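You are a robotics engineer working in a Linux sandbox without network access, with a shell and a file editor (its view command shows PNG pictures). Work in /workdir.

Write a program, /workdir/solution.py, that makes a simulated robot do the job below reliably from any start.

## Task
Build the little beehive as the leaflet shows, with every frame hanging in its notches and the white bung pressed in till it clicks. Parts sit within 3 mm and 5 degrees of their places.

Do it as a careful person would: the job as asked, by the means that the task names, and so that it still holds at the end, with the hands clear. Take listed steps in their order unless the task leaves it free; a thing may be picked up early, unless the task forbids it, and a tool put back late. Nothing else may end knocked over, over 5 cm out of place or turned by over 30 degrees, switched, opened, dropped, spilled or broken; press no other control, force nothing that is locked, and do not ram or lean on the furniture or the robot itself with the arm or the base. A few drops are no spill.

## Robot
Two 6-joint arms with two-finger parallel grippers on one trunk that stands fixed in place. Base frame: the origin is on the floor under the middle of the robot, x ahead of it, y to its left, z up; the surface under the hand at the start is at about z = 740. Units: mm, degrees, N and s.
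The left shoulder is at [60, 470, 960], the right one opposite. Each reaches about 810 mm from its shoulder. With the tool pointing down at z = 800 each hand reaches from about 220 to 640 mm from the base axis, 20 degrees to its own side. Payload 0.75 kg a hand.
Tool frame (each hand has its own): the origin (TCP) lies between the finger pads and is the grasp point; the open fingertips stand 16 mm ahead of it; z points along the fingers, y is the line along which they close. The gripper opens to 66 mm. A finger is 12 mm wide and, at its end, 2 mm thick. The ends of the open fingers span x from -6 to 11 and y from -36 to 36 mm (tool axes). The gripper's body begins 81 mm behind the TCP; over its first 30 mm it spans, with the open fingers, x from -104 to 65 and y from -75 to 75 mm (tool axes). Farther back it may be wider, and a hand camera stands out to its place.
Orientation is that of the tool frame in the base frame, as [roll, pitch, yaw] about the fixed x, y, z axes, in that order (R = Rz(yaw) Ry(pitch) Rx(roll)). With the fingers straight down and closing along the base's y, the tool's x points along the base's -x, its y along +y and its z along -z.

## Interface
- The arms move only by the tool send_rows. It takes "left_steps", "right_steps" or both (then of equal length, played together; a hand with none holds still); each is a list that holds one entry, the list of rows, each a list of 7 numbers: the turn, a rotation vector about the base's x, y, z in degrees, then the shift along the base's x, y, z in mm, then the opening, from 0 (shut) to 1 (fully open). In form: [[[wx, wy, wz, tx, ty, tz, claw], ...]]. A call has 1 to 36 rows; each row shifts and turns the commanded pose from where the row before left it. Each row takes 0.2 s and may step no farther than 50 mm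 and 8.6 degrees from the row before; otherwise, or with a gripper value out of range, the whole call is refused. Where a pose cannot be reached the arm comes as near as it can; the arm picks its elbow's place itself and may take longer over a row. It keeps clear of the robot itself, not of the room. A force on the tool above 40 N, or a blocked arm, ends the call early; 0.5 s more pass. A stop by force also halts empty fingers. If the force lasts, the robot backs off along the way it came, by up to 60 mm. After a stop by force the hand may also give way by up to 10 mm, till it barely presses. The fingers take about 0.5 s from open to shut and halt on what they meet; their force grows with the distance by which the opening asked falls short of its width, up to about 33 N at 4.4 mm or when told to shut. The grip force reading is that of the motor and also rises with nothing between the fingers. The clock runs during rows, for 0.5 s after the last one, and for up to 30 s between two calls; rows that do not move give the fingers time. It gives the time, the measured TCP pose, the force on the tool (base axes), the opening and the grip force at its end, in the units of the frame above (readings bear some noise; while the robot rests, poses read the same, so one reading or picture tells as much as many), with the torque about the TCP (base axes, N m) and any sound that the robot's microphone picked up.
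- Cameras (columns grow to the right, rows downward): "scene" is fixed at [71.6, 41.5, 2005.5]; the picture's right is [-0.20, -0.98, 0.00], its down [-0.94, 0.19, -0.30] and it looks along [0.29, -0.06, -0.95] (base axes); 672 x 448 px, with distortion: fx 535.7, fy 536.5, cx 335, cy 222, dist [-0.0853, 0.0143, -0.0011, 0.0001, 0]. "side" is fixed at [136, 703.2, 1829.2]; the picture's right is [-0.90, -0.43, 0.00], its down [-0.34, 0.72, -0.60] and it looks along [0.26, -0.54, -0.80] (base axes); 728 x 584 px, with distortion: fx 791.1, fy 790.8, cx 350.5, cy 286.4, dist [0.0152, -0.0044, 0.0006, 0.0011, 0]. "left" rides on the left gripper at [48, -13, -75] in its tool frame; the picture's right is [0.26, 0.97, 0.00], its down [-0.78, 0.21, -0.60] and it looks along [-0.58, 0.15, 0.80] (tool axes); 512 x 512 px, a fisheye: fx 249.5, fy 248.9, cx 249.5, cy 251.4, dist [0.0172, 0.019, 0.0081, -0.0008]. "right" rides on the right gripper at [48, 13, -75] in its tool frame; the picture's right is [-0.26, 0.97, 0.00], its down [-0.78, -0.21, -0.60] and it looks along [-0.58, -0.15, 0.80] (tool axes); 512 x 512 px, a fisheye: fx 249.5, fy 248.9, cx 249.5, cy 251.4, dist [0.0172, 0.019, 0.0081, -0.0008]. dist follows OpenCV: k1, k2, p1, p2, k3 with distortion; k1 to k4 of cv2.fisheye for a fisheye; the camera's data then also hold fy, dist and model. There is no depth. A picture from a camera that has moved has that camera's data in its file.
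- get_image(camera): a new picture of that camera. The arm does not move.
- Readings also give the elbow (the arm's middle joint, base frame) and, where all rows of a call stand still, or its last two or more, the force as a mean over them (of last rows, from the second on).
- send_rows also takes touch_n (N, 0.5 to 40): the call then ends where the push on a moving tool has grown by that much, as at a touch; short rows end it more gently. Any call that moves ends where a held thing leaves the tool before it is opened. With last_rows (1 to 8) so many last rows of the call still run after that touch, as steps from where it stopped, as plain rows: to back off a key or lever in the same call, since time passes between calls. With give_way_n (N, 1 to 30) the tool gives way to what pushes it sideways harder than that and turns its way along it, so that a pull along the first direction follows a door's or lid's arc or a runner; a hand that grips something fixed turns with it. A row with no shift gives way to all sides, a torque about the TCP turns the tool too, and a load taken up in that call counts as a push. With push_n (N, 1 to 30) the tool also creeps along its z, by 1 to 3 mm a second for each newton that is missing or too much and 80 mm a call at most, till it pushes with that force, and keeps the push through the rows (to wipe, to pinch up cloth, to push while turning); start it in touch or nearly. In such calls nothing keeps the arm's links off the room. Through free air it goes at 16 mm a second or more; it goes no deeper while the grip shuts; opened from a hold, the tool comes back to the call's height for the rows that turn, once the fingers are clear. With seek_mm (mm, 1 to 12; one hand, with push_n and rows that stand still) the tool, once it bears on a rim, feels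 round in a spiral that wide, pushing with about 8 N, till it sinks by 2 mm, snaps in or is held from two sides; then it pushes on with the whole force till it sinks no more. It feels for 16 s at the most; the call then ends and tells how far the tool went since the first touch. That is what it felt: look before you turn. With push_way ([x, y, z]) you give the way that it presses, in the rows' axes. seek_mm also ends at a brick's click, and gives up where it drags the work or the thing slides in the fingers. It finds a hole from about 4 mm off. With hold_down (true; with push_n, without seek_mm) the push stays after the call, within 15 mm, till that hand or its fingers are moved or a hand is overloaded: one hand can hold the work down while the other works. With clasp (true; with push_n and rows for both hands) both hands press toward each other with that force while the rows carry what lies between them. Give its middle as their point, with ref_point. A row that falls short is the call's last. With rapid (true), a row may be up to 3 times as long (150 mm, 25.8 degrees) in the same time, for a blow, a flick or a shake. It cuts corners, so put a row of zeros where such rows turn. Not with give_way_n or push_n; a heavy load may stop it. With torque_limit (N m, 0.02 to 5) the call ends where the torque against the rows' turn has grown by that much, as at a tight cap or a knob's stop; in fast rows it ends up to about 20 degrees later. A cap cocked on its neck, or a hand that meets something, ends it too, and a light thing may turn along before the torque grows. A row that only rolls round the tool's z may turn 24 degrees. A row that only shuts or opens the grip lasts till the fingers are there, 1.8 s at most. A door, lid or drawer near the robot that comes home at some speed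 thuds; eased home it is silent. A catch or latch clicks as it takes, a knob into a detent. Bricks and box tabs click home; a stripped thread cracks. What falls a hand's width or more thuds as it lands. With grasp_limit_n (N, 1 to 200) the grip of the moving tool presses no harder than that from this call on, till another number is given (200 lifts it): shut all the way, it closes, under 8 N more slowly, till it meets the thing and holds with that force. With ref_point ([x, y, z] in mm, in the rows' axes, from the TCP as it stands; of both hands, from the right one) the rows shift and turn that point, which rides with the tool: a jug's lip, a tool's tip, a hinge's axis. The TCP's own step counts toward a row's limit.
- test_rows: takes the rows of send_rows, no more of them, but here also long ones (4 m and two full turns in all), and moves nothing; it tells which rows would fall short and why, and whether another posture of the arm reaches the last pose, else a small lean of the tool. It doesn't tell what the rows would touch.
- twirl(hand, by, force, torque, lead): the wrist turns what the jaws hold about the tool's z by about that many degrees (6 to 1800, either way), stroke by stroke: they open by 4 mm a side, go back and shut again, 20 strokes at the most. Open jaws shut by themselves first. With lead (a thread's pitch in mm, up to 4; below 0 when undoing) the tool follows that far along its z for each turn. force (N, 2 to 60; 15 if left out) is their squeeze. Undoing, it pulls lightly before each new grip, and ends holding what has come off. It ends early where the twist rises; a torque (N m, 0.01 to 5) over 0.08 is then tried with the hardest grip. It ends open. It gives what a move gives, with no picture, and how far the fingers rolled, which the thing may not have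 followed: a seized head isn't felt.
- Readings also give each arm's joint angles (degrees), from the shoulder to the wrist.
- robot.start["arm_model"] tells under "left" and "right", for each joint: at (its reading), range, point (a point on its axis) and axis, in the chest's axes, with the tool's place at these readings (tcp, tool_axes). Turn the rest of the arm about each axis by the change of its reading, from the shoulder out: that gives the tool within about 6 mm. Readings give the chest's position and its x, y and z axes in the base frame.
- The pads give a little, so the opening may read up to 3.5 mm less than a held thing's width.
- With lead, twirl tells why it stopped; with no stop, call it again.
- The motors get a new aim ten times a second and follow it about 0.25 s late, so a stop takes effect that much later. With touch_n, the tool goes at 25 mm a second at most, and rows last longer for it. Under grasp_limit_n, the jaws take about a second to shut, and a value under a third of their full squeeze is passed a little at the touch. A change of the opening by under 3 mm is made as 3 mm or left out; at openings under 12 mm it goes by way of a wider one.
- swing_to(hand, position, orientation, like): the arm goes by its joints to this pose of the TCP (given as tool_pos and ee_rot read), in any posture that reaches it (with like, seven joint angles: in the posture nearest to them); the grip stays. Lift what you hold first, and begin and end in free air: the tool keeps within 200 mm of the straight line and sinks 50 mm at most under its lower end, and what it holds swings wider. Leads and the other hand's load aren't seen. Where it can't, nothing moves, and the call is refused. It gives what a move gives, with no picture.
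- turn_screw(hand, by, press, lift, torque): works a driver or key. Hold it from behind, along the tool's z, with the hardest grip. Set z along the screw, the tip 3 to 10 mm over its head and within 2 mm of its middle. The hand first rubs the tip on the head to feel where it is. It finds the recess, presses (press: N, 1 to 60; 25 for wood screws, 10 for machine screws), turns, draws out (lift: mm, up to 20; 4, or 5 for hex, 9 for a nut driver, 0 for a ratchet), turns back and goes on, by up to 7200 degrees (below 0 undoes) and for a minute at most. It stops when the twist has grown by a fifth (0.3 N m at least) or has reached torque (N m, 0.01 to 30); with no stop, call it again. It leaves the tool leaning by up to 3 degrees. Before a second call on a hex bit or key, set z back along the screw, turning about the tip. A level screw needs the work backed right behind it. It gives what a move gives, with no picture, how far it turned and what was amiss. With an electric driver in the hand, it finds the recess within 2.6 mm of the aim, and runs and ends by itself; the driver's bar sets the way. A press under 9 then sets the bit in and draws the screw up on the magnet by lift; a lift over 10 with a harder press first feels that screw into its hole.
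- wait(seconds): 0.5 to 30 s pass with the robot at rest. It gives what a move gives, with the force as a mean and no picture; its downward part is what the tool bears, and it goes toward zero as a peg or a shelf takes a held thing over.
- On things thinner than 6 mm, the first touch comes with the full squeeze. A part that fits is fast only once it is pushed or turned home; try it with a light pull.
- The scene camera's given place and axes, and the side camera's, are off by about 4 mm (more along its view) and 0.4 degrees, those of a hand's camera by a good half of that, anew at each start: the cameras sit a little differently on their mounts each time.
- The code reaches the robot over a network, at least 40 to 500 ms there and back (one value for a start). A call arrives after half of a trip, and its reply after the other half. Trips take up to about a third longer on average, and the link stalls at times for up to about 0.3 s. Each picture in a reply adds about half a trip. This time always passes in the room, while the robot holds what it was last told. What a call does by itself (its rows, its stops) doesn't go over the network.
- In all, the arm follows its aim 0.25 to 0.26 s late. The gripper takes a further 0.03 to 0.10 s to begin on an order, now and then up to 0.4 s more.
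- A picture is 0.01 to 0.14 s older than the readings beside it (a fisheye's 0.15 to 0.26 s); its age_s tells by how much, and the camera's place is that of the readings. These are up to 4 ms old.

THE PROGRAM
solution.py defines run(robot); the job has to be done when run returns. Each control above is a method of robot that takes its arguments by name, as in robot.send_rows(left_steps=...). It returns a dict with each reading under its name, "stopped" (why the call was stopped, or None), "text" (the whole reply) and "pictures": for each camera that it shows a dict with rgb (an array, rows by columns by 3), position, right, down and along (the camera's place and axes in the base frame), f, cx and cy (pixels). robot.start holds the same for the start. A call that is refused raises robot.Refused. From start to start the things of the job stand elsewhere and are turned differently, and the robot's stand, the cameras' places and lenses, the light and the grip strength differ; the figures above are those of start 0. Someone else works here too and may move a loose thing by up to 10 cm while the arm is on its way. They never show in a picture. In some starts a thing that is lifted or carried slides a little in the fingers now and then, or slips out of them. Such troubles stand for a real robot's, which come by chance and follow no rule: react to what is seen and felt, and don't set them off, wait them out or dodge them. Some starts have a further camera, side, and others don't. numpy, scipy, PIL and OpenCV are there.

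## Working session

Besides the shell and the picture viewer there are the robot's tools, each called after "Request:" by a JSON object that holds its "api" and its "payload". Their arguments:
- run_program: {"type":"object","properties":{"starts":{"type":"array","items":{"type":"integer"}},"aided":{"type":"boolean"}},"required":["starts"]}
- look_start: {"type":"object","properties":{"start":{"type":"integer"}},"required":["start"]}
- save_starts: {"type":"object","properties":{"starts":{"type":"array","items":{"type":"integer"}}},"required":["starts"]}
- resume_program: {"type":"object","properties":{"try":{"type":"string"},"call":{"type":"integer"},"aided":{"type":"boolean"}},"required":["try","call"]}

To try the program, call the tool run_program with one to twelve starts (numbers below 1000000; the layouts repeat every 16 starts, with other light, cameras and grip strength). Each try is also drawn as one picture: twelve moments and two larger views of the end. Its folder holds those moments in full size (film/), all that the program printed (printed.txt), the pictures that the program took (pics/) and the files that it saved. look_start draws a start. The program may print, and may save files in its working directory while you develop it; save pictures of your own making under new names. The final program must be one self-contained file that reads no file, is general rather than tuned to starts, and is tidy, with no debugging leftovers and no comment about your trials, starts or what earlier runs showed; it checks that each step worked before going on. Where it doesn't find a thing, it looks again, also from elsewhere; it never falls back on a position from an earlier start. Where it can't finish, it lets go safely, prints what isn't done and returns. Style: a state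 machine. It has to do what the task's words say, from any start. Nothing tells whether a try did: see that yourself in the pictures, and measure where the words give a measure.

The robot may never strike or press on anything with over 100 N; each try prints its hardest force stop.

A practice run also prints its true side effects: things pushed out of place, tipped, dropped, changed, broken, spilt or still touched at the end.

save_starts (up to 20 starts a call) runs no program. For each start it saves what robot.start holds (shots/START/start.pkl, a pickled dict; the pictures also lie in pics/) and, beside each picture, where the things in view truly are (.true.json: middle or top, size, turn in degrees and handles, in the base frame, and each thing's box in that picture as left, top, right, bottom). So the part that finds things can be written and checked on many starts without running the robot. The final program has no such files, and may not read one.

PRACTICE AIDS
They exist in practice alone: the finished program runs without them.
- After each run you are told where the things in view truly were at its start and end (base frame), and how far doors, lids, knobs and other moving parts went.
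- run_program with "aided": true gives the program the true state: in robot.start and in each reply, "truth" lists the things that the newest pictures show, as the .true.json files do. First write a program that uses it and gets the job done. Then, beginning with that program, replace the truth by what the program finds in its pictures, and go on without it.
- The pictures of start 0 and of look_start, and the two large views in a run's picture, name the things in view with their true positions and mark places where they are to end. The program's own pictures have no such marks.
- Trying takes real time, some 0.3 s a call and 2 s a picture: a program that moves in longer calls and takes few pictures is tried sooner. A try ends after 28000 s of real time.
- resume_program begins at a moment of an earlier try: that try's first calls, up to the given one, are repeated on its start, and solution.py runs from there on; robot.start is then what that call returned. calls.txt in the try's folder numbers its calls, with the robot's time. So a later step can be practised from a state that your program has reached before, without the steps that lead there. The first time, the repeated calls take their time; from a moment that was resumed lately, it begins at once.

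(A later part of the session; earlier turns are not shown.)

```bash
cd /workdir/src; cat a_base.py b_kit.py
```

```text
"""Builds the little beehive with two arms, in the order of its leaflet.

Pictures are matched against box models of the kit. One Kalman filter holds where every part is and how far the
arms and cameras are from their readings. The hive is slid over the table to where an arm can reach the next seat,
each part is steered into its seat by sight, and it is checked there before the next one is taken.
Units: mm, degrees, N.
"""
import collections
import functools
import itertools

import cv2
import numpy as np
from scipy import linalg, ndimage, sparse
from scipy.sparse import csgraph
from scipy.spatial.transform import Rotation

norm = np.linalg.norm


# ---------------------------------------------------------------------------------------------------- geometry

def pose(shift=(0, 0, 0), turn=(0, 0, 0)):
    """The 4 x 4 pose with this position and this rotation vector."""
    T = np.eye(4)
    T[:3, :3] = cv2.Rodrigues(np.radians(np.array(turn, float)))[0]
    T[:3, 3] = shift
    return T


def at(x=0, y=0, z=0, yaw=0):
    return pose((x, y, z), (0, 0, yaw))


def turned(x=0, y=0, z=0):
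    return pose(turn=(x, y, z))


def inverse(T):
    back = np.eye(4)
    back[:3, :3] = T[:3, :3].T
    back[:3, 3] = -T[:3, 3] @ T[:3, :3]
    return back


def apply(T, points):
    return np.asarray(points, float) @ T[:3, :3].T + T[:3, 3]


def turn_of(T):
    return np.degrees(Rotation.from_matrix(T[:3, :3]).as_rotvec())


def yaw_of(T):
    return np.degrees(np.arctan2(T[1, 0], T[0, 0]))


def flat(T, height):
    return at(*T[:2, 3], height, yaw_of(T))


def wrap(angle):
    return (angle + 180) % 360 - 180


def unit(v):
    return v / (norm(v, axis=-1, keepdims=True) + 1e-12)


def between(A, B, part):
    """The pose that lies this part of the way from A to B."""
    step = inverse(A) @ B
    return A @ pose(part * step[:3, 3], part * turn_of(step))


def apart(A, B):
    """Distance and angle between two poses."""
    step = inverse(A) @ B
    return norm(step[:3, 3]), norm(turn_of(step))


def adjoint(T):
    """Takes a small shift and turn in the axes of T to the same motion in the outer axes."""
    x, y, z = np.radians(T[:3, 3])
    A = np.zeros((6, 6))
    A[:3, :3] = A[3:, 3:] = T[:3, :3]
    A[:3, 3:] = np.array([[0, -z, y], [z, 0, -x], [-y, x, 0]]) @ T[:3, :3]
    return A


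# ---------------------------------------------------------------------------------------------------- the kit

TABLE_Z = 740.0

# Colours from shade to full light, in a picture that is balanced on the table's middle colour.
PALETTE = {
    'table': ((140, 108, 75), (200, 165, 120), (222, 193, 150)),
    'pine': ((160, 127, 90), (213, 182, 137), (230, 203, 160)),
    'lime': ((130, 100, 65), (223, 194, 152), (255, 235, 200)),
    'cedar': ((77, 44, 25), (154, 102, 67), (210, 158, 118)),
    'walnut': ((26, 14, 9), (99, 64, 44), (160, 118, 92)),
    'wax': ((35, 22, 4), (100, 72, 22), (212, 177, 69)),
    'yellow': ((120, 85, 18), (222, 190, 67), (252, 228, 102)),
    'orange': ((35, 8, 3), (177, 88, 31), (248, 165, 85)),
    'red': ((86, 19, 11), (184, 58, 49), (225, 110, 103)),
    'green': ((25, 40, 14), (55, 105, 52), (105, 178, 110)),
    'bottle': ((30, 48, 31), (46, 72, 50), (72, 104, 78)),
    'blue': ((36, 60, 90), (61, 104, 152), (112, 166, 220)),
    'white': ((120, 113, 100), (197, 191, 179), (270, 272, 265)),
    'zinc': ((140, 143, 150), (190, 196, 203), (221, 228, 236)),
    'steel': ((70, 50, 15), (150, 118, 40), (200, 190, 170)),
    'robot': ((10, 10, 10), (40, 40, 40), (80, 80, 82)),
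}
# How much more than wood's these colours vary when seen from near by.
SHEEN = {'wax': 1.3, 'yellow': 1.7, 'orange': 2, 'red': 2.2, 'green': 2.2, 'blue': 1.6, 'white': 1.5, 'steel': 2.5}
MATERIALS = list(PALETTE)
BACKGROUND = len(MATERIALS)

FRAME_NOTCHES = (24, -10, -44, -78)
EXCLUDER_NOTCH, HOLE_X = 48, 76
FLOOR_TOP, WALL_TOP, POST_TOP = 12, 112, 138


def box(material, x, y, z, mirror='', round_=False):
    """A box (or upright cylinder) and its mirror images. Each span is (from, to) or a half width."""
    boxes = [np.array([(-v, v) if np.isscalar(v) else sorted(v) for v in (x, y, z)], float)]
    for axis in map('xy'.index, mirror):
        boxes += [np.where(np.arange(3)[:, None] == axis, -b[:, ::-1], b) for b in boxes]
    return [(MATERIALS.index(material) if material else BACKGROUND, b, round_) for b in boxes]


def side_wall():
    notches = [(x, 9.9) for x in FRAME_NOTCHES] + [(EXCLUDER_NOTCH, 4.9)]
    ends = sorted([-100.4, 100.4] + [x + side * half for x, half in notches for side in (-1, 1)])
    return [box('white', 100.4, 5, (0, 91.6))] + [box('white', ends[i:i + 2], 5, (91.6, 100)) for i in range(0, 12, 2)]


def wall_rack():
    def rails(x, y, mirror=''):
        return [box('walnut', x, (y + side * 5.8, y + side * 11.9), (8, 19.6), mirror) for side in (-1, 1)]
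    return [box('walnut', 124, 74.3, (0, 8)), *rails(124, 0), *rails(124, 52),
            *rails((16, 31), -52, 'x'), *rails((105, 120), -52, 'x')]


POST = (FLOOR_TOP, POST_TOP - 0.6)
MODELS = {
    'floor': [box('pine', (-158.8, 118.7), 73.7, (1.5, FLOOR_TOP)),
              box('cedar', (95.3, 118.7), (67.6, 73.7), POST, 'xy'),
              box('cedar', (112.6, 118.7), (50.3, 67.6), POST, 'xy'),
              box('cedar', (101.4, 112.6), (56.4, 67.6), POST, 'xy'),
              box('cedar', (95.3, 101.4), (50.3, 56.4), POST, 'xy'),
              box('pine', (54.7, 58.6), 40, (FLOOR_TOP, FLOOR_TOP + 5)),
              box('yellow', (-157, -123.3), 50, (FLOOR_TOP, FLOOR_TOP + 0.3))],
    'side wall': side_wall(),
    'end wall': [box('blue', 56, 5, (0, 100))],
    'entrance wall': [box('yellow', 56, 5, (12, 100)), box('yellow', (15.5, 56), 5, (0, 12), 'x'),
                      box('steel', (20.7, 24.8), (-10, -5), (0, 35), 'x'),
                      box('steel', (16, 24.8), (-12.4, -10), (0, 35), 'x')],
    'gate': [box('red', 19.8, 2, (0, 52)), box('red', 11.6, (-21, -2), (40.2, 51.5)),
             box('robot', 5.5, (-2.05, 0), (0, 6.5))],
    'feeder': [box('orange', (14.1, 16.6), 53.7, (0, 84), 'x'), box('orange', 14.1, (51.5, 53.7), (0, 84), 'y'),
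               box('orange', 14.1, 5.7, (68, 84)), box('orange', 14.1, 51.5, (0, 3))],
    'excluder': [box('green', 4, 67, (-8, 0)), box('green', 1.5, 54.7, (-98, -8))],
    'frame': [box('lime', 9.1, 67, (-8, 0)), box('lime', 7.7, (46, 52.6), (-85, -8), 'y'),
              box('lime', 4.7, 46, (-85, -78.5)), box('wax', 2, 46, (-78.5, -8))],
    'crown board': [box('walnut', 112, 49, (0, 5.8)), box('walnut', 94, (49, 67), (0, 5.8), 'y'),
                    box('lime', 29.4, 7.9, (5.8, 21.6)), box(None, (65, 87), 11, (5, 5.85), round_=True)],
    'bung': [box('white', 15, 15, (6.5, 19.6), round_=True), box('white', 10.2, 10.2, (0.2, 6.5), round_=True)],
    'roof': [box('bottle', (121, 127.5), 82.7, (0, 26.4), 'x'), box('bottle', 121, (76, 82.7), (0, 26.4), 'y'),
             box('zinc', 127.5, 82.7, (26.4, 36.7)), box('cedar', 44, 8.4, (36.7, 54.7))],
    'rack': wall_rack(),
    'cradle': [box('walnut', 114.5, 66.7, (0, 7.5)), box('walnut', 114.5, (57.3, 66.7), (86.2, 102), 'y'),
               box('walnut', (100, 114.5), (57.3, 66.7), (7.5, 86.2), 'xy')],
    'block': [box('walnut', 57.4, 30, (0, 2.5)), box('walnut', (2.5, 57.4), 30, (2.5, 18)),
              box('walnut', (-57.4, 2.5), (2.6, 11.6), (2.5, 25.8), 'y')],
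    'leaflet': [box('white', (0, 298), 209, (-2, 0))],
    'table': [box('table', (100, 1200), 1200, (TABLE_Z - 100, TABLE_Z))],
    'trunk': [box('robot', 135, 560, (0, 930))],
}


class Shape:
    """A union of boxes and upright cylinders, with sample points on its edges and faces."""
    EDGE_STEP = 2.5

    def __init__(self, groups):
        materials, spans, rounds = zip(*itertools.chain(*groups))
        self.material, self.round = np.array(materials), np.array(rounds)
        self.low, self.high = np.array(spans).transpose(2, 0, 1)
        self.middle, self.half = (self.low + self.high) / 2, (self.high - self.low) / 2
        self.bounds = np.array([self.low.min(0), self.high.max(0)])
        self.corners = np.array(list(itertools.product(*self.bounds.T)))
        self.edge, self.tangent, self.line = self.sample_edges()
        self.rank = np.arange(len(self.edge)) * 0.618034 % 1

    def sample_edges(self):
        """Points on the outer edges, the edges' directions there, and the number of each point's edge."""
        points, tangents = [], []
        for middle, half, is_round in zip(self.middle, self.half, self.round):
            if is_round:
                a = np.linspace(0, 2 * np.pi, 36, endpoint=False)
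                for end in (-1, 1):
                    points.append(middle + half * np.c_[np.cos(a), np.sin(a), np.full(36, end)])
                    tangents.append(np.c_[-np.sin(a), np.cos(a), np.zeros(36)])
                continue
            for axis, u, v in itertools.product(range(3), (-1, 1), (-1, 1)):
                n = round(2 * half[axis] / self.EDGE_STEP)
                line = np.c_[np.linspace(-1, 1, 2 * n + 1)[1::2], np.full(n, u), np.full(n, v)]
                points.append(middle + half * np.roll(line, axis, 1))
                tangents.append(np.tile(np.eye(3)[axis], (n, 1)))
        lines = np.repeat(np.arange(len(points)), [len(line) for line in points])
        points, tangents = np.vstack(points), np.vstack(tangents)
        u = np.cross(tangents, np.where(abs(tangents[:, 2:]) > 0.5, [1, 0, 0], [0, 0, 1]))
        v = np.cross(tangents, u)
        around = [self.material_at(points + 0.2 * (i * u + j * v)) for i, j in ((1, 1), (1, -1), (-1, -1), (-1, 1))]
        a, b, c, d = around
        real = ~((a == b) & (c == d) | (a == d) & (b == c)) & (np.min(around, 0) < 0)
        return points[real], tangents[real], lines[real]

    def distances(self, points):
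        """Signed distance of each point from each solid."""
        out = abs(points[:, None] - self.middle)
        out[:, self.round, 0] = norm(out[:, self.round, :2], axis=2)
        out[:, self.round, 1] = 0
        out -= self.half
        return norm(np.maximum(out, 0), axis=2) + np.minimum(out.max(2), 0)

    def material_at(self, points):
        inside = self.distances(points)[:, ::-1] < 0
        return np.where(inside.any(1), self.material[::-1][inside.argmax(1)], -1)

    def cast(self, origin, rays):
        """The rays that pass the bounds: their indices, depths, and the materials and face axes that they hit."""
        def slabs(scale, low, high):
            near, far = 0, np.inf
            for axis in range(3):
                a, b = low[:, axis, None] * scale[axis], high[:, axis, None] * scale[axis]
                near, far = np.maximum(near, np.minimum(a, b)), np.minimum(far, np.maximum(a, b))
            return near, far

        scale = np.ascontiguousarray(1 / (rays.T + 1e-12), np.float32)
        low, high = np.float32(self.low - origin), np.float32(self.high - origin)
        index = np.flatnonzero(np.less(*slabs(scale, low.min(0)[None], high.max(0)[None])))
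        scale = scale.take(index, 1)
        near, far = slabs(scale, low, high)
        for i in np.flatnonzero(self.round):
            flat, off = rays[index, :2], (origin - self.middle[i])[:2]
            a, b = (flat * flat).sum(1) + 1e-12, flat @ off
            root = np.sqrt(np.maximum(b * b - a * (off @ off - self.half[i, 0] ** 2), 0))
            near[i], far[i] = np.maximum(near[i], (-b - root) / a), np.minimum(far[i], (root - b) / a)
        near[near >= far] = np.inf
        solid = near.argmin(0)
        face = np.minimum(low[solid] * scale.T, high[solid] * scale.T).argmax(1)
        return index, near.min(0), self.material[solid], face


@functools.lru_cache(None)
def shape_of(kind):
    return Shape(MODELS[kind])


def cast(rays, placed):
    """Depth, body number, material and face that rays from the origin hit among (shape, pose) pairs."""
    depth = np.full(len(rays), np.inf)
    body, material, face = (np.full(len(rays), v) for v in (-1, BACKGROUND, -1))
    for number, (shape, T) in enumerate(placed):
        index, d, m, f = shape.cast(inverse(T)[:3, 3], rays @ T[:3, :3])
        nearer = d < depth[index]
        index = index[nearer]
        depth[index], body[index], material[index], face[index] = d[nearer], number, m[nearer], f[nearer]
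    return depth, body, material, face


def clearance(points, placed, limit=30.0):
    """The least distance, up to the limit, of points from (shape, pose) pairs; below zero inside one."""
    for shape, T in placed:
        local = (points - T[:3, 3]) @ T[:3, :3]
        reach = max(limit, 0)
        local = local[((local > shape.bounds[0] - reach) & (local < shape.bounds[1] + reach)).all(1)]
        if len(local):
            limit = min(limit, shape.distances(local).min())
    return limit
```

```bash
cd /workdir/src; cat f_arm.py g_grips.py
```

```text
# ---------------------------------------------------------------------------------------------------- arms

class Setback(Exception):
    """A step did not work as meant."""


class Lost(Setback):
    """A thing that the job needs can't be found or taken."""


FULL_OPENING = 66.0
FINGERTIP = np.array([3.4, 0, 15.7])
PAD = pose(FINGERTIP - (0, 0, 8))
# Cuts through a finger: z, x from, x to, how far the inner face stands back, how far the outer one stands out.
FINGER_CUTS = np.array([(-73, -23, 22, 5, 29), (-51, -29, 28, 4, 26), (-34, -22, 19, 3, 23), (-16, -15, 15, 2, 16.5),
                        (0, -8, 11, 1, 8.5), (15.8, -2, 9, 0, 2)])
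MODELS['hand'] = [box('robot', (-40, 24), 78, (-104, -73)), box('robot', (-40, 24), 45, (-230, -104)),
                  box('robot', (-116, -40), 23, (-138, -96)), box('robot', (24, 64), 24, (-92, -72)),
                  box('robot', 26, 32, (-73, -34)), box('robot', 16, 22, (-34, -8)), box('robot', (-6, 10), 12, (-8, 16))]


@functools.lru_cache(None)
def skin(kind, step=9):
    """Points all over a model, to test it against others."""
    shape, points = shape_of(kind), []
    for middle, half, is_round in zip(shape.middle, shape.half, shape.round):
        grid = np.array(list(itertools.product(*(np.linspace(-1, 1, int(2 * h / step) + 2) for h in half))))
        grid = grid[abs(grid).max(1) == 1]
        if is_round:
            grid[:, :2] /= np.maximum(norm(grid[:, :2], axis=1, keepdims=True), 1)
        points.append(middle + half * grid)
    return np.vstack(points)


@functools.lru_cache(None)
def hand_skin(opening):
    """Points all over the gripper at this opening, in the tool's axes."""
    body = skin('hand', 16)
    points = list(body[body[:, 2] < -70])
    for z in np.r_[np.linspace(15.8, -10, 9), np.linspace(-16, -70, 9)]:
        low, high, inner, outer = (np.interp(z, FINGER_CUTS[:, 0], column) for column in FINGER_CUTS.T[1:])
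        across = [(x, outer) for x in np.linspace(low, high, int((high - low) / 6) + 2)]
        across += itertools.product((low, high), np.linspace(inner, outer, int((outer - inner) / 6) + 2)[:-1])
        points += [(x, side * (opening / 2 + y), z) for x, y in across for side in (-1, 1)]
    return np.array(points)


def tool_pose(tip, yaw, tilt):
    """The tool with its fingertips here, pointing down and tilted toward the yaw, its camera underneath."""
    return at(*tip, yaw) @ turned(y=180 - tilt) @ pose(-FINGERTIP)


def burden(q, load):
    """A measure of the torque that an arm in these postures and its load put on the shoulder."""
    elbow = UPPER_ARM * np.sin(np.radians(q[..., 1] + ELBOW_SET))
    wrist = FOREARM * np.sin(np.radians(q[..., 1] + q[..., 2]))
    return 2.9 * elbow + 1.7 * wrist + 0.09 * (WEIGHT.get(load.kind, 0) if load else 0) * (elbow + wrist + 100)


class Arm:
    """One arm. It is steered by joint angles, with the lead that each joint's friction asks for."""
    WOBBLE = np.array([0.25, 0.25, 0.25, 0.08, 0.08, 0.08])
    STICKY = np.array([0, 1, 1, 0, 0, 0])
    FRICTION = np.array([(-0.1, -0.41, -0.5, -0.05, -0.11, -0.06), (0.1, 0.45, 0.48, 0.05, 0.11, 0.06)])
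    # More lead for each 100 mm of lever by which the wrist and the tool weigh on a joint.
    ARM_SAG = np.array([(0, 0.355, 0, 0, 0, 0), (0, 0.11, 0.15, 0, 0, 0)])
    HAND_SAG = np.array([(0, 0.094, 0.035, 0.22, 0.11, 0), (0, 0.04, 0.026, 0.22, 0.12, 0)])
    RANGE = (-173, -102, 23, -173, -103, -173), (173, 69.5, 176, 173, 125, 173)

    def __init__(self, robot, trunk, side):
        self.robot, self.side, belief = robot, side, trunk.belief
        self.shoulder = Frame(belief, trunk, pose(SHOULDER[side]), (3, 2, 2, 0.4, 0.4, 0.01))
        self.joints = Joints(belief, self.shoulder)
        self.tool = Frame(belief, self.joints, np.eye(4), self.WOBBLE)
        self.camera = Camera(belief, self.tool, CAMERA_MOUNT[side], (2.5, 2.5, 2.5, 0.25, 0.25, 0.25))
        self.opening, self.load = FULL_OPENING, None
        self.parked = np.array([20 if side == 'left' else -20, -15, 100, 0, 75, 0])
        self.command, self.command_known = None, False
        self.learnt, self.drift, self.urge = np.zeros((2, 6)), np.zeros(6), np.zeros(6)
        self.clicks, self.calibrated = 0, False
        self.note(robot.start)

    def note(self, reply):
        turn = Rotation.from_euler('xyz', reply[self.side + '_ee_rot'], degrees=True).as_rotvec(degrees=True)
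        self.read(pose(reply[self.side + '_tool_pos'], turn))
        self.width, self.force = reply[self.side + '_gripper_width'], np.array(reply[self.side + '_contact_force'])
        self.clicks += any(sound in str(reply.get('heard')) for sound in ('snap', 'click'))
        return reply

    def read(self, T):
        q = joints_for(inverse(pose(SHOULDER[self.side])) @ T)
        kept = np.exp(-abs(q - self.joints.reading).max() / 4)
        P, slot = self.tool.belief.covariance, self.tool.slot
        P[slot] *= kept
        P[:, slot] *= kept
        self.tool.local = between(np.eye(4), self.tool.local, kept)
        self.tool.loosen(self.WOBBLE * np.sqrt(1 - kept ** 2))
        self.joints.read(q)

    def as_read(self, q):
        return pose(SHOULDER[self.side]) @ links(q)[-1]

    def pose_at(self, q):
        return self.shoulder.pose @ links(q + self.joints.error)[-1] @ self.tool.local

    def spine(self):
        """Points along the arm, from the shoulder to the tool."""
        joints = apply(self.shoulder.pose, [T[:3, 3] for T in links(self.joints.reading)])
        return np.linspace(joints[:-1], joints[1:], 6).reshape(-1, 3)

    def posture(self, T):
        """The readings at which the tool truly has these poses."""
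        return joints_for(inverse(self.shoulder.pose) @ T @ inverse(self.tool.local)) - self.joints.error

    def leads(self, q):
        """How far the command must lie from the reading to turn each joint down (row 0) or up (row 1)."""
        chain, weight = np.array(links(q)), WEIGHT.get(self.load.kind, 0.3) if self.load else 0
        outward = np.cross((0, 0, -0.01), np.einsum('nij,nj->ni', chain[:, :3, :3], JOINT_AXES))
        wrist, tool = (((end - chain)[:, :3, 3] * outward).sum(1) for end in chain[-2:])
        return self.learnt + self.drift + self.FRICTION - wrist * self.ARM_SAG - tool * self.HAND_SAG * (1 + weight / 2)

    def swing(self, q):
        """Goes to a posture by the robot's own planner, which also sets the command afresh."""
        T = self.as_read(q)
        angles = Rotation.from_matrix(T[:3, :3]).as_euler('xyz', degrees=True)
        mirror = -1 if self.side == 'left' else 1
        like = np.insert(q * (mirror, 1, 1, mirror, 1, mirror), 2, 0)
        self.note(self.robot.swing_to(hand=self.side, position=T[:3, 3].tolist(), orientation=angles.tolist(),
                                      like=like.tolist()))
        self.command, self.command_known, self.urge = T, True, np.zeros(6)

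    def send(self, rows):
        rows = [[*map(float, row), self.opening / FULL_OPENING] for row in rows]
        for first in range(0, len(rows), 36):
            reply = self.note(self.robot.send_rows(**{self.side + '_steps': [rows[first:first + 36]]}))
            trouble = reply['stopped'] or next((key for key in reply if 'out of reach' in key), None)
            if trouble:
                self.command, self.command_known, self.urge = self.as_read(self.joints.reading), False, np.zeros(6)
                raise Setback(f'the {self.side} arm stopped: {trouble}')

    def order(self):
        return joints_for(inverse(pose(SHOULDER[self.side])) @ self.command)

    def rows_to(self, order, step=45):
        """Rows that move the command to these joint angles. A burdened shoulder can lift only slowly."""
        order = np.clip(order + self.urge, *self.RANGE)
        T, rows = self.as_read(order), []
        distance, angle = apart(self.command, T)
        lift = (self.order()[1] - order[1]) / np.interp(burden(order, self.load), (900, 1330, 1470), (5, 1.4, 0.2))
        for left in range(int(max(distance / step, angle / 8.4, lift)) + 1, 0, -1):
            here = self.command[:3, 3]      # the robot takes a row to 0.01 degrees and 0.1 mm
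            turn, shift = np.round(turn_of(T @ inverse(self.command)) / left, 2), np.round((T[:3, 3] - here) / left, 1)
            self.command = pose(here + shift, turn) @ pose(-here) @ self.command
            rows.append(np.r_[turn, shift])
        return rows

    def follow(self, postures, urge=None):
        """Passes through postures and comes to rest softly. In touch with something, each joint is urged on
        by so many degrees; in free air the joints' friction is learnt on the way."""
        start = here = self.joints.reading
        order = self.order() - self.urge
        self.urge = np.zeros(6) if urge is None else urge
        self.drift = self.drift * np.exp(-abs(postures[-1] - start).max() / 15)
        before, last = [start, *postures][-2:]
        way, rows = np.zeros(6, int), []
        for q in (*postures[:-1], 0.7 * last + 0.3 * before, last):
            moves = abs(q - here) > 0.01
            way, here = np.where(moves, np.sign(q - here), way), np.where(moves, q, here)
            lead = np.where(way < 0, *self.leads(q))
            if not rows:
                rows = self.rows_to(np.where(moves, start + lead, order))      # takes up the slack first
            order = np.where(moves, q + lead, order)
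            rows += self.rows_to(order)
        hold = order + self.STICKY * abs(way) * 0.6 * (self.leads(last).mean(0) - lead)
        self.send(rows + [np.zeros(6)] * 2 + self.rows_to(order if self.urge.any() else hold))
        surprise = np.clip(order - self.joints.reading - lead, -0.8, 0.8) * abs(way)
        if urge is None:
            self.learnt = self.learnt + 0.08 * surprise * np.array([way < 0, way > 0])
            self.drift = self.drift + 0.25 * surprise

    def relax(self):
        """Stays where it is and presses on nothing."""
        self.urge = np.zeros(6)
        self.send(self.rows_to(self.joints.reading + self.leads(self.joints.reading).mean(0), 15))

    def line(self, *poses, start=None, spacing=15):
        """Postures along straight lines through true tool poses."""
        path = []
        for A, B in zip((self.tool.pose if start is None else start, *poses), poses):
            distance, angle = apart(A, B)
            path += [between(A, B, part) for part in np.linspace(0, 1, int((distance + 3 * angle) / spacing) + 2)[1:]]
        return self.posture(np.array(path))

    def within_reach(self, T):
        """The pose, drawn level toward the shoulder if it is too far."""
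        wrist = apply(T, (0, 0, -HAND)) - self.shoulder.pose[:3, 3]
        excess = norm(wrist[:2]) - np.sqrt(max(597 ** 2 - wrist[2] ** 2, 0))
        return at(*-max(excess, 0) * unit(wrist[:2])) @ T

    def crossings(self, A, B):
        """Two ways from pose A to pose B: one that keeps a load upright, and one straight through the joints."""
        first, last = self.posture(A), self.posture(B)
        change = abs(last - first)
        parts = np.linspace(0, 1, int(max(norm(change[:3] / (4.2, 4.2, 6.5)), norm(change[3:]) / 8)) + 2)
        straight = first + parts[:, None] * (last - first)
        headings = [wrap(yaw_of(T @ turned(z=90)) - 90 - q[0]) + q[0] for T, q in ((A, first), (B, last))]
        upright = []
        for part, q in zip(parts, straight):
            T = turned(z=np.interp(part, (0, 1), headings)) @ between(turned(z=-headings[0]) @ A, turned(z=-headings[1]) @ B, part)
            T[:3, 3] = apply(self.pose_at(q), (0, 0, -HAND)) + HAND * T[:3, 2]
            upright.append(T)
        return self.posture(np.array(upright)), straight

    def step_to(self, frame, goal):
        """The posture that brings a pose riding with the tool near its goal, sparing the joints that stick most."""
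        tolerance = np.array([0.4, 0.4, 1.0, 0.6, 0.6, 0.25])
        miss, options = inverse(frame) @ goal, []
        miss = np.r_[miss[:3, 3], turn_of(miss)] / tolerance
        for shoulder, elbow in itertools.product((0, 1), repeat=2):
            J = adjoint(inverse(frame)) @ self.joints.own_motion() / tolerance[:, None] * (1, shoulder, elbow, 1, 1, 1)
            step = np.linalg.solve(J.T @ J + 0.1 * np.eye(6), J.T @ miss)
            options.append((norm(miss - J @ step) ** 2 + 1.5 * shoulder + 0.8 * elbow, step))
        return self.joints.reading + min(options, key=lambda option: option[0])[1]

    def guide(self, local, goal, free=True, insist=False, within=0.6):
        """Moves an upright frame that rides with the tool straight to a goal. Insisting adds to the last push."""
        friction = self.learnt, self.drift
        for attempt in range(4 if free else 1):
            frame = self.tool.pose @ local
            (distance, angle), miss = apart(frame, goal), (goal - frame)[:3, 3]
            if attempt and miss[2] < -6:        # something is in the way
                self.learnt, self.drift = friction
                return
            if attempt and norm(miss / (within, within, 2.5)) < 1 and angle < 1:
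                return
            path = self.line(goal @ inverse(local), spacing=8) if distance + 3 * angle > 8 else [self.step_to(frame, goal)]
            if strain(np.array(path)).max() > 1.18:
                raise Setback(f'the {self.side} arm is at the end of its reach')
            self.follow(path, None if free else self.urge + insist * (path[-1] - self.joints.reading))

    def push(self, local, goal, least=-np.inf):
        """Pushes a frame that rides with the tool down on a goal, harder and harder, till something has clicked
        and the push has reached the least force."""
        for _ in range(20):
            if self.clicks and self.force[2] >= least or norm(self.force) > 34:
                return
            height = (self.tool.pose @ local - goal)[2, 3]
            self.guide(local, at(z=max(height - 3, -5)) @ goal, free=False, insist=True)

    def rise(self, height):
        self.follow(self.line(self.within_reach(at(z=height) @ self.tool.pose), spacing=10))

    def open_to(self, opening):
        self.opening = float(np.clip(opening, 0, FULL_OPENING))
        self.send([np.zeros(6)] * 3)


# ---------------------------------------------------------------------------------------------------- seats and grips

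# A stop on the way down: its height and tolerance, the part's shift and lean along the seat's x and across it,
# whether the part is in free air there, and how much too high it may stay.
Station = collections.namedtuple('Station', 'height within along across free spare', defaults=((0, 0), (0, 0), False, 0))


class Seat:
    """A part's place: the poses that count, the stations on the way down to it, how far the part may slide
    home by itself, how true it must be held for that, and the kind of part whose play moves the place."""

    def __init__(self, kind, place, yaws, approach, slide=0, within=2.5, guide=None):
        self.kind, self.axes, self.poses = kind, place, [place @ turned(z=yaw) for yaw in yaws]
        self.approach, self.slide, self.within, self.guide = approach, slide, within, guide

    def stations(self, place, slide, side):
        """The stations down to where the part is let go, with its poses; a leaning part leads with one side's corner."""
        def offset(s):
            return pose((side * s.along[0], s.across[0], s.height), (s.across[1], side * s.along[1], 0))

        last = Station(slide, self.within, spare=max(self.slide - slide - 4, 0))
        stations = [s for s in self.approach if s.height > slide + 4] + [last]
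        return [(s, self.axes @ offset(s) @ inverse(self.axes) @ place) for s in stations]

    def hive(self):
        """What stands before this part goes in."""
        return [(shape_of('floor'), np.eye(4))] + [(shape_of(s.kind), s.poses[0]) for s in LEAFLET[:LEAFLET.index(self)]]


def in_air(height, within, along=(0, 0), across=(0, 0)):
    return Station(height, within, along, across, free=True)


def corner_first(lean):
    """One corner enters its groove, is moved to the groove's back, and the other corner follows."""
    return [in_air(140, 1.0, (-2.5, lean)), in_air(127.5, 1.8, (-2, lean)), in_air(125.5, 1.0, (0.6, lean)),
            Station(112, 2.5, (0.5, 0.6 * lean)), Station(88, 2.5), Station(45, 2.5)]


# The gate's foot is laid against the wall, and then it too goes into its rails corner first.
INTO_RAILS = [in_air(112, 3, across=(-9, 0)), in_air(62, 2, (-2, 8), (-5, 3)), in_air(44, 1.2, (-2, 8), (-0.5, 3)),
              Station(41, 2.5, (-2, 8), (1.5, 3)), Station(36.5, 2.5, (-2, 8), (1.5, 3)),
              Station(35, 2.5, (1.5, 8), (1.2, 3)), Station(26, 2.5, (0.8, 3), (0.6, 2), spare=2)]
EITHER = (0, 180)
LEAFLET = [
    Seat('side wall', at(0, 62, FLOOR_TOP), [0], corner_first(3.5), slide=40),
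    Seat('side wall', at(0, -62, FLOOR_TOP), [0], corner_first(3.5), slide=40),
    Seat('end wall', at(107, 0, FLOOR_TOP, -90), EITHER, corner_first(5.5), slide=40),
    Seat('entrance wall', at(-107, 0, FLOOR_TOP, -90), [0], corner_first(5.5), slide=40),
    Seat('gate', at(-114.5, 0, FLOOR_TOP, -90), [0], INTO_RAILS, slide=12, guide='entrance wall'),
    Seat('feeder', at(77, 0, FLOOR_TOP, -90), (90, 270),
         [in_air(140, 2, across=(-5, 0)), in_air(106, 1.2, across=(-5, 0)), in_air(70, 2, across=(-2, 0)), in_air(11, 0.8)],
         slide=3, within=1.2),
    Seat('excluder', at(EXCLUDER_NOTCH, 0, WALL_TOP), EITHER, [in_air(106, 1.2), in_air(70, 1.8), in_air(13, 0.9)],
         slide=4, within=1.6, guide='side wall'),
    *(Seat('frame', at(x, 0, WALL_TOP), EITHER, [in_air(98, 1.8), in_air(50, 2.5), in_air(13, 0.9)],
           slide=4, within=1.4, guide='side wall') for x in FRAME_NOTCHES),
    Seat('crown board', at(z=WALL_TOP), [0], [in_air(45, 2.5), in_air(31, 1.3), Station(17, 2.5)]),
    Seat('bung', at(HOLE_X, 0, WALL_TOP), range(0, 360, 30), [in_air(35, 2), in_air(10, 0.7)], guide='crown board'),
    Seat('roof', at(z=POST_TOP - 30), EITHER, [in_air(50, 3), in_air(36, 1.6), in_air(5, 1.2)]),
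]
# The height at which the free hand's camera aims while a part goes in, and how near it may come.
WATCHING = {'gate': (50, 150), 'crown board': (110, 210), 'roof': (90, 270)}

# Ridges to take a thing by: middle of the top, yaw, width, places along it, depth of the tips, depth per cos(tilt).
HANDLES = {
    'side wall': [((0, 0, 100), 0, 10, range(-75, 76, 15), 20, 12)],
    'end wall': [((0, 0, 100), 0, 10, range(-40, 41, 10), 12, 12)],
    'entrance wall': [((0, 0, 100), 0, 10, range(-40, 41, 10), 12, 12)],
    'gate': [((0, -9, 51.5), 90, 24, [0], 10, 3)],
    'feeder': [((0, 0, 84), 0, 11, (-5, 0, 5), 10, 3), ((15.5, 0, 84), 90, 2.6, (-20, 20), 12, 3),
               ((-15.5, 0, 84), 90, 2.6, (-20, 20), 12, 3)],
    'excluder': [((0, 0, 0), 90, 8, range(-40, 41, 10), 9, 4)],
    'frame': [((0, 0, 0), 90, 18, range(-40, 41, 10), 8, 3)],
    'crown board': [((0, 0, 21.6), 0, 16, range(-20, 21, 10), 13, 0)],
    'bung': [((0, 0, 19.6), yaw, 30, [0], 9.5, 0) for yaw in range(0, 180, 30)],
    'roof': [((0, 0, 55), 0, 17, range(-20, 21, 5), 15.5, 0)],
    'floor': [((x, y, POST_TOP), yaw, 23.4, (0, 6, 12), 20, 3) for x in (-107, 107) for y in (-62, 62) for yaw in (0, 90)],
}
WEIGHT = {'side wall': 1.0, 'end wall': 0.55, 'entrance wall': 0.55, 'feeder': 0.6, 'crown board': 1.0, 'roof': 3.0,
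          'floor': 10.0}
TILTS = (-20, 0, 10, 20, 30, 40, 50, 60, 68)
HOVER = 55
MOST_BURDEN = 1420


class Grip:
    """Where the tool is in a thing's axes while it holds the thing, with the fingers shut on it or loosely round it."""

    def __init__(self, tool, width, cost=0, shut=True):
        self.tool, self.width, self.cost, self.shut = tool, width, cost, shut

    def room(self, T, obstacles, gap):
        """The gripper's clearance, opened by this gap, while the thing is at T."""
        return clearance(apply(T @ self.tool, hand_skin(round(min(self.width + gap, FULL_OPENING)))), obstacles, 8)


@functools.lru_cache(None)
def grips_of(kind):
    grips = []
    for top, yaw, width, places, depth, more in HANDLES[kind]:
        for side, place, tilt in itertools.product((0, 180), places, TILTS):
            sin, cos = np.sin(np.radians(tilt)), np.cos(np.radians(tilt))
            tool = at(*top, yaw + side) @ tool_pose((place, 0, 5.5 * abs(sin) - depth - more * cos), 0, tilt)
            lever = norm((tool @ PAD)[:2, 3] - (top[:2] if kind == 'floor' else 0)) * WEIGHT.get(kind, 0.4)
            grip = Grip(tool, width, (lever / 50) ** 2 + ((tilt - 15) / 55) ** 2)
            if grip.room(np.eye(4), [(shape_of(kind), np.eye(4))], 5) > 1:
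                grips.append(grip)
    return grips


@functools.lru_cache(None)
def ways_into(seat):
    """(grip, the part's pose in the hive, the height at which the fingers let go, cost) for all that fit."""
    ways = []
    for grip, T in itertools.product(grips_of(seat.kind), seat.poses):
        for slide in np.unique(np.linspace(0, seat.slide, 5 if seat.slide > 10 else 2)):
            room = grip.room(at(z=slide) @ T, seat.hive, 4)
            if room > 1:
                ways.append((grip, T, slide, grip.cost + 0.4 * slide / max(seat.slide, 1) + max(0, 4 - room) / 6))
                break
    return ways


def effort(q):
    """The cost of working in these postures."""
    awkward = strain(q)
    return np.where(awkward < 1, 2 * awkward ** 4, np.inf)


def picks_of(arm, part, obstacles):
    """The cost, and the part's lean, for each grip by which an arm can take a part from where it is.
    A wall that is too far away can be tipped toward the arm in its rack."""
    grips, picks = grips_of(part.kind), {}
    tools = np.array([grip.tool for grip in grips])
    in_rack = part.root.kind == 'rack'
    lift = 25 if in_rack or part.root.kind in ('block', part.kind) else 100
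    for lean in (0, -7, 7, -13, 13) if in_rack else (0,):
        T = part.pose @ turned(x=lean)
        low, high = (arm.posture(T @ at(z=z) @ tools) for z in (0, lift))
        costs = np.maximum(effort(low), effort(high)) / 2 + (lean / 8) ** 2
        if not part.parent:
            costs[burden(low, part) > MOST_BURDEN] = np.inf
        for grip, cost in zip(grips, costs):
            if (cost < picks.get(grip, [np.inf])[0] and grip.room(T, obstacles, 12 + 3.5 * abs(lean)) > 1.5
                    and grip.room(at(z=HOVER) @ T, obstacles, FULL_OPENING) > 6):
                picks[grip] = cost, lean
    return picks


def hooks_of(kind):
    """Grips that are rolled toward either finger: too skew to lift a thing, but good to draw it over the table."""
    hooks = []
    for grip, roll in itertools.product(grips_of(kind), (-30, -20, -10, 0, 10, 20, 30)):
        rise = (grip.width / 2 + 7) * abs(np.sin(np.radians(roll)))
        tool = at(z=rise) @ grip.tool @ pose(FINGERTIP, (roll, 0, 0)) @ pose(-FINGERTIP)
        hooks.append(Grip(tool, grip.width + abs(roll) / 4, grip.cost + (roll / 20) ** 2, shut=not roll))
    return hooks
```

```bash
cd /workdir/src; cat h_plan.py j_hands.py
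```

```text
# ---------------------------------------------------------------------------------------------------- planning

HIVE_MIDDLE = at(x=-20)


def outline(shape, T):
    return cv2.convexHull(np.float32(apply(T, shape.corners)[:, :2]))[:, 0]


class TableMap:
    """How far each spot lies from some (shape, pose) pairs, and from just beyond the table's edge."""
    CELL = 2.0

    def __init__(self, obstacles, table):
        free = np.zeros(np.int32(np.ptp(WORK_AREA, axis=0) / self.CELL)[::-1], np.uint8)
        cv2.fillConvexPoly(free, self.cells(table), 1)
        free = cv2.dilate(free, np.ones((11, 11)))
        for shape, T in obstacles:
            cv2.fillConvexPoly(free, self.cells(outline(shape, T)), 0)
        self.distance = (ndimage.distance_transform_edt(free) - ndimage.distance_transform_edt(1 - free)) * self.CELL

    def cells(self, spots):
        return np.int32(np.rint((np.clip(spots, WORK_AREA[0], WORK_AREA[1] - self.CELL) - WORK_AREA[0]) / self.CELL))

    def room(self, stands, half):
        """The clearance of a rectangle with these half sizes at each stand (x, y, yaw)."""
        grid = np.array(list(itertools.product(*(np.linspace(-h, h, int(h / 8) + 2) for h in half))))
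        grid = grid[(abs(grid) == half).any(1) | (np.arange(len(grid)) % 3 == 0)]
        cos, sin = np.cos(np.radians(stands[:, 2])), np.sin(np.radians(stands[:, 2]))
        least = np.inf
        for x, y in grid:
            i, j = self.cells(stands[:, :2] + np.c_[cos * x - sin * y, sin * x + cos * y]).T
            least = np.minimum(least, self.distance[j, i])
        return least


class HiveRoutes:
    """All stands (x, y, yaw) of the hive's middle on a grid, and the cost of sliding it between them."""
    AXES = (np.arange(310, 721, 10.0), np.arange(-330, 201, 10.0), np.arange(-180, 180, 7.5))
    HALF = (139, 74)
    SHIFT_COST = 1.5

    def __init__(self, table, start):
        axes = [axis + value - axis[abs(axis - value).argmin()] for axis, value in zip(self.AXES, start)]
        stands = np.stack(np.meshgrid(*axes, indexing='ij'), -1)
        room = table.room(stands.reshape(-1, 3), self.HALF).reshape(stands.shape[:3])
        free = room >= min(5, table.room(start[None], self.HALF)[0] - 1)
        self.stands, self.toll = stands[free], 1 + np.maximum(0, 16 - room[free]) ** 2 / 30
        self.here = norm(self.stands - start, axis=1).argmin()
        number = np.pad(np.where(free, np.cumsum(free).reshape(free.shape) - 1, -1), ((1, 1), (1, 1), (0, 0)),
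                        constant_values=-1)
        joins = []
        for step in list(itertools.product((-1, 0, 1), repeat=3))[:13]:
            other = np.roll(number, step, (0, 1, 2))
            a, b = number[(number >= 0) & (other >= 0)], other[(number >= 0) & (other >= 0)]
            joins.append((norm(np.multiply(step, (0.04, 0.04, 0.1))) * (self.toll[a] + self.toll[b]) / 2, a, b))
        cost, a, b = map(np.concatenate, zip(*joins))
        count = len(self.stands)
        self.graph = sparse.csr_matrix((np.r_[cost, cost], (np.r_[a, b], np.r_[b, a])), (count, count + 1))

    def cheapest(self, costs):
        """The least total of steps that have these costs by stand, and the route that leads to each step."""
        ahead, count, choices = 0, len(self.stands), []
        for number, cost in reversed(list(enumerate(costs))):
            staying = ahead + np.minimum(cost, OUT_OF_REACH) + 0.01
            graph = sparse.vstack([self.graph * (1 + 0.04 * number), sparse.csr_matrix(np.r_[staying, 0])])
            moving, toward = csgraph.dijkstra(graph, indices=count, return_predecessors=True)
            ahead = np.minimum(staying, moving[:count] + self.SHIFT_COST)
            choices.insert(0, (ahead < staying, toward))
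        path, routes = [self.here], []
        for moves, toward in choices:
            path = path[-1:]
            while moves[path[0]] and toward[path[-1]] != count:
                path.append(toward[path[-1]])
            routes.append(np.c_[self.stands[path, :2], np.unwrap(self.stands[path, 2], period=360)])
        return ahead[self.here], routes

    def plan(self, steps):
        """The cheapest routes, leaving out stands at which the hand would meet something."""
        costs = [step.cost(self.stands) for step in steps]
        for _ in range(12):
            total, routes = self.cheapest(costs)
            extras = [min(step.best(hive_at(route[-1]))[0], OUT_OF_REACH) - cost[self.near(route[-1]).argmin()]
                      for step, route, cost in zip(steps, routes, costs)]
            if max(extras) < 2:
                break
            for extra, route, cost in zip(extras, routes, costs):
                cost += (extra >= 2) * extra * (self.near(route[-1]) < 25)
        return total + sum(extra for extra in extras if extra >= 2), routes

    def near(self, stand):
        return np.hypot(norm(self.stands[:, :2] - stand[:2], axis=1), 2 * wrap(self.stands[:, 2] - stand[2]))


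def stand_of(T):
    return np.r_[(T @ HIVE_MIDDLE)[:2, 3], yaw_of(T)]


def hive_at(stand):
    return at(*stand[:2], TABLE_Z, stand[2]) @ inverse(HIVE_MIDDLE)


OUT_OF_REACH = 50.0
Way = collections.namedtuple('Way', 'arm grip lean place slide cost')


class Reach:
    """What the best of some ways into a seat costs an arm, by the hive's distance and turn from its shoulder."""
    DISTANCES, TURNS = np.arange(380, 860, 10), np.arange(-180, 181, 5)
    HIVES = np.array([hive_at((d, 0, t)) for d, t in itertools.product(DISTANCES, TURNS)])

    def __init__(self, arm, seat, ways):
        self.arm, self.ways = arm, ways
        above = seat.approach[0].height
        self.tools = np.array([[at(z=z) @ way.place @ way.grip.tool for z in (way.slide, above)] for way in ways])
        best = np.full(len(self.HIVES), OUT_OF_REACH)
        for way, tools in zip(ways, np.round(at(z=-SHOULDER[arm.side][2]) @ self.tools, 6) + 0):
            best = np.minimum(best, way.cost + self.efforts(tools.tobytes()))
        self.table = best.reshape(len(self.DISTANCES), -1)

    @staticmethod
    @functools.lru_cache(None)
    def efforts(tools):
        return np.float16(effort(joints_for(Reach.HIVES @ np.frombuffer(tools).reshape(2, 1, 4, 4))).max(0))

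    def cost(self, stands, margin=6):
        x, y = (stands[:, :2] - self.arm.shoulder.pose[:2, 3]).T
        turn = wrap(stands[:, 2] - np.degrees(np.arctan2(y, x)))
        cells = [(np.hypot(x, y) + margin - self.DISTANCES[0]) / 10, (turn - self.TURNS[0]) / 5]
        return ndimage.map_coordinates(self.table, cells, order=1, cval=OUT_OF_REACH)

    def priced(self, hive):
        return [(way.cost + cost, way) for way, cost in zip(self.ways, effort(self.arm.posture(hive @ self.tools)).max(1))]


class Step:
    """A part, its seat, and the ways in which the arms can take it there past some obstacles."""

    def __init__(self, arms, seat, part, obstacles, failures):
        self.seat, self.part, self.obstacles = seat, part, obstacles
        picks = [picks_of(arm, part, obstacles) for arm in arms]
        self.too_far = not any(grip in pick for pick in picks for grip, *_ in ways_into(seat))
        if self.too_far:        # it will be drawn nearer first
            nearest = min(arms, key=lambda arm: apart(arm.shoulder.pose, part.pose)[0])
            picks = [dict.fromkeys(grips_of(part.kind) if arm is nearest else [], (0, 0)) for arm in arms]
        ways = [[Way(arm, grip, pick[grip][1], place, slide, cost + pick[grip][0] + failures[arm, grip])
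                 for grip, place, slide, cost in ways_into(seat) if grip in pick] for arm, pick in zip(arms, picks)]
        self.reaches = [Reach(arm, seat, own) for arm, own in zip(arms, ways) if own]

    def cost(self, stands):
        return np.min([reach.cost(stands) for reach in self.reaches], 0)

    def best(self, hive):
        """The cheapest way that is free with the hive at this pose, and its cost."""
        built = [(shape, hive @ T) for shape, T in self.seat.hive]
        for cost, way in sorted((priced for reach in self.reaches for priced in reach.priced(hive)), key=lambda p: p[0]):
            if (cost < np.inf and way.grip.room(hive @ at(z=way.slide) @ way.place, self.obstacles, 8) > 5
                    and (self.too_far or self.part.root.kind == 'floor' or way.grip.room(self.part.pose, built, 24) > 5
                         and way.grip.room(at(z=HOVER) @ self.part.pose, built, FULL_OPENING) > 5)):
                return cost, way
        return np.inf, None


# ---------------------------------------------------------------------------------------------------- handling

IN_HAND = np.array([0.8, 0.02, 0.8, 0.04, 1.6, 0.04])     # a held thing slides along the pads and swivels on them
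RATTLE = (0.4, 0.4, 0, 0, 0, 0.2)
SLID = np.array([3, 3, 0, 0, 0, 3.5])


def play_of(part):
    """How far from its seat a part may settle when it is let go; what hangs, hangs plumb."""
    hangs = part.kind in ('frame', 'excluder')
    return np.array([1, 1.8 if hangs or part.kind == 'feeder' else 1, 2, 1, 0.25 if hangs else 1, 1])


def misfit(part, goal):
    """How far, at most, a part's corners lie beside and above where they would be at the goal."""
    rim = part.shape.corners * (1, 1, 0) * (part.kind != 'bung')
    miss = apply(part.pose, rim) - apply(goal, rim)
    return norm(miss[:, :2], axis=1).max(), miss[:, 2].max()


class Hands(Bench):
    """Taking, sliding, steering and letting go of things."""

    def widest_gap(self, grip, T, gaps, obstacles):
        return max(gaps, key=lambda gap: min(grip.room(T, obstacles, gap), 3) + gap / 20)

    def reach_for(self, arm, body, grip, lean=0):
        """Puts the open fingers round a thing."""
        def goal(height):
            return arm.within_reach(at(z=height) @ body.pose @ turned(x=lean) @ grip.tool)

        tips = inverse(grip.tool) @ pose(apply(grip.tool, FINGERTIP))
        if body is self.hive or apart(self.other(arm).tool.pose, goal(0))[0] < 330:
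            self.park(self.other(arm))
        self.post(arm, goal(HOVER))
        self.confirm(arm, body)
        if not lean:
            arm.opening = min(grip.width + self.widest_gap(grip, body.pose, (8, 12, 18, 24), self.obstacles()), FULL_OPENING)
        for height in (38, 0):
            arm.guide(tips, goal(height) @ tips)
        self.confirm(arm, body, POOR_MATCH)
        if apart(arm.tool.pose @ tips, goal(0) @ tips)[0] > 1.2:
            arm.guide(tips, goal(0) @ tips)
        if apart(arm.tool.pose @ tips, goal(0) @ tips)[0] > (7 if body.root.kind == 'rack' else 4.5):
            raise Setback(f'the fingers did not get round the {body.kind}')

    def shut_on(self, arm, body, grip):
        arm.relax()
        arm.open_to(0)
        if not max(grip.width - 4.5, 0.5) < arm.width < grip.width + 3:
            self.doubtful.append(body.root)
            raise Setback(f'the fingers missed the {body.kind}')

    def let_go(self, arm):
        """Opens as far as there is room, and rises clear."""
        arm.relax()
        here = Grip(arm.tool.pose, arm.width + 1)
        arm.open_to(here.width + self.widest_gap(here, np.eye(4), (4, 7, 10, 16), self.obstacles()))
        arm.load = None
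        arm.rise(45)

    def slide(self, body, grips, path):
        """Slides a thing over the table along as much of a path as one grip allows."""
        others, options = self.obstacles(body), []
        for arm, grip in itertools.product(self.arms, grips):
            costs = effort(arm.posture(path @ grip.tool))
            count = np.r_[costs, np.inf].argmax()
            if count > 1:
                options.append((grip.cost + costs[:count].max() + self.failures[arm, grip], count, arm, grip))
        best = np.inf, 0, None, None
        for cost, count, arm, grip in sorted(options, key=lambda option: option[0]):
            if cost < best[0] and min(grip.room(body.pose, self.obstacles(), 10),
                                      grip.room(at(z=HOVER) @ body.pose, others, FULL_OPENING) - 5) > 0.8:
                count = next((i for i in range(count) if grip.room(path[i], others, 16) < 6), count)
                cost += (count < len(path)) * 3 * len(path) / max(count - 1, 1e-9)
                best = min(best, (cost, count, arm, grip), key=lambda option: option[0])
        _, count, arm, grip = best
        if count < 2:
            raise Setback(f'no hand can slide the {body.kind}')
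        self.failures[arm, grip] += 1
        self.reach_for(arm, body, grip)
        if grip.shut:
            self.shut_on(arm, body, grip)
        else:
            arm.open_to(grip.width + 5)
        pivot, lag = at(*(grip.tool @ PAD)[:3, 3]), np.eye(4)
        doubt = Doubt(body, SLID, [turned(z=angle) for angle in (-7, 7, -14, 14)], pivot)
        stretches, urge = np.array_split(path[1:count], (count + 3) // 5), np.zeros(6)
        for stretch in stretches + [path[count - 1:count]] * 2:
            postures = arm.line(*(stretch @ lag @ grip.tool), spacing=12)
            body.hand_to(arm.tool)
            try:
                arm.follow(postures, urge)
            finally:
                body.put(None, flat(body.pose, TABLE_Z), 2 * ON_TABLE)
                body.loosen(SLID, pivot)
            self.look([arm], doubt)
            skew = inverse(body.pose @ pivot) @ arm.tool.pose @ inverse(grip.tool) @ pivot
            twist, slip = yaw_of(skew), norm(skew[:2, 3])
            lag, urge = pivot @ turned(z=twist) @ inverse(pivot), 0.9 * (urge + postures[-1] - arm.joints.reading)
            distance, angle = apart(body.pose, path[count - 1])
            dev_slide(self, arm, body, grip, stretch[-1])  # DEV
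            if distance < 6 and angle < 3:
                self.failures[arm, grip] -= 1
                break
            working_loose = abs(twist) > 20 or grip.shut and (slip > 10 or arm.width > grip.width + 3)
            if working_loose or norm(arm.force) > 28 or self.agreement(body) < GOOD_MATCH - 0.1:
                break
        self.let_go(arm)
        body.loosen(SLID, pivot)
        for part in self.group(body):
            part.loosen(RATTLE)
        arm.open_to(FULL_OPENING)
        self.look([arm], doubt)
        if not self.sees(body):
            self.doubtful.append(body)

    def post_watcher(self, arm, spot, tools, side, nearest):
        """Brings the free hand to where its camera sees a spot, clear of the working hand's poses, if it can."""
        watcher = self.other(arm)
        try:
            self.post(watcher, self.view_of(watcher, spot, self.hive, tools, side, nearest, lowest=0))
            return [watcher, arm]
        except Setback:
            if not watcher.command_known:
                raise
            self.park(watcher)
            return [arm]

    def watch(self, eyes, part, slip=1):
        """Looks where a held part is now. False if the pictures should show it and don't."""
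        pad, down = inverse(part.local) @ PAD, -part.parent.pose[2, :3] * (1, 0, 1)
        guesses = [np.eye(4), pose(8 * down), pose(16 * down)] + [turned(y=angle) for angle in (-13, 13, -26, 26)]
        part.loosen(slip * IN_HAND, pad)
        self.look(eyes, Doubt(self.hive, 4 * ON_TABLE), Doubt(part, 4 * IN_HAND, guesses, pad))
        return part.match > POOR_MATCH or part.shown < 25

    def steer(self, eyes, goal, station):
        """Brings a held part to a pose (a function of the belief) by sight. False if it snags on the way."""
        arm = eyes[-1]
        part, grasp, high = arm.load, arm.load.local, 0
        for _ in range(4):
            arm.guide(part.local, goal(), station.free, insist=high > 2, within=0.6 * station.within)
            self.hive.loosen((0.3 if station.free else 0.6) * ON_TABLE)
            if not self.watch(eyes, part, 0.5 if station.free else 1):
                return False
            aside, high = misfit(part, goal())
            dev_steer(self, arm, goal())  # DEV
            if aside < station.within and high < 2 + min(station.spare, 5):
                return True
            if high > 3 and (misfit(part, arm.tool.pose @ grasp)[1] > 2.5 or arm.force[2] > 12):
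                break
        return aside < station.within + 1 and high < 3 + station.spare
```

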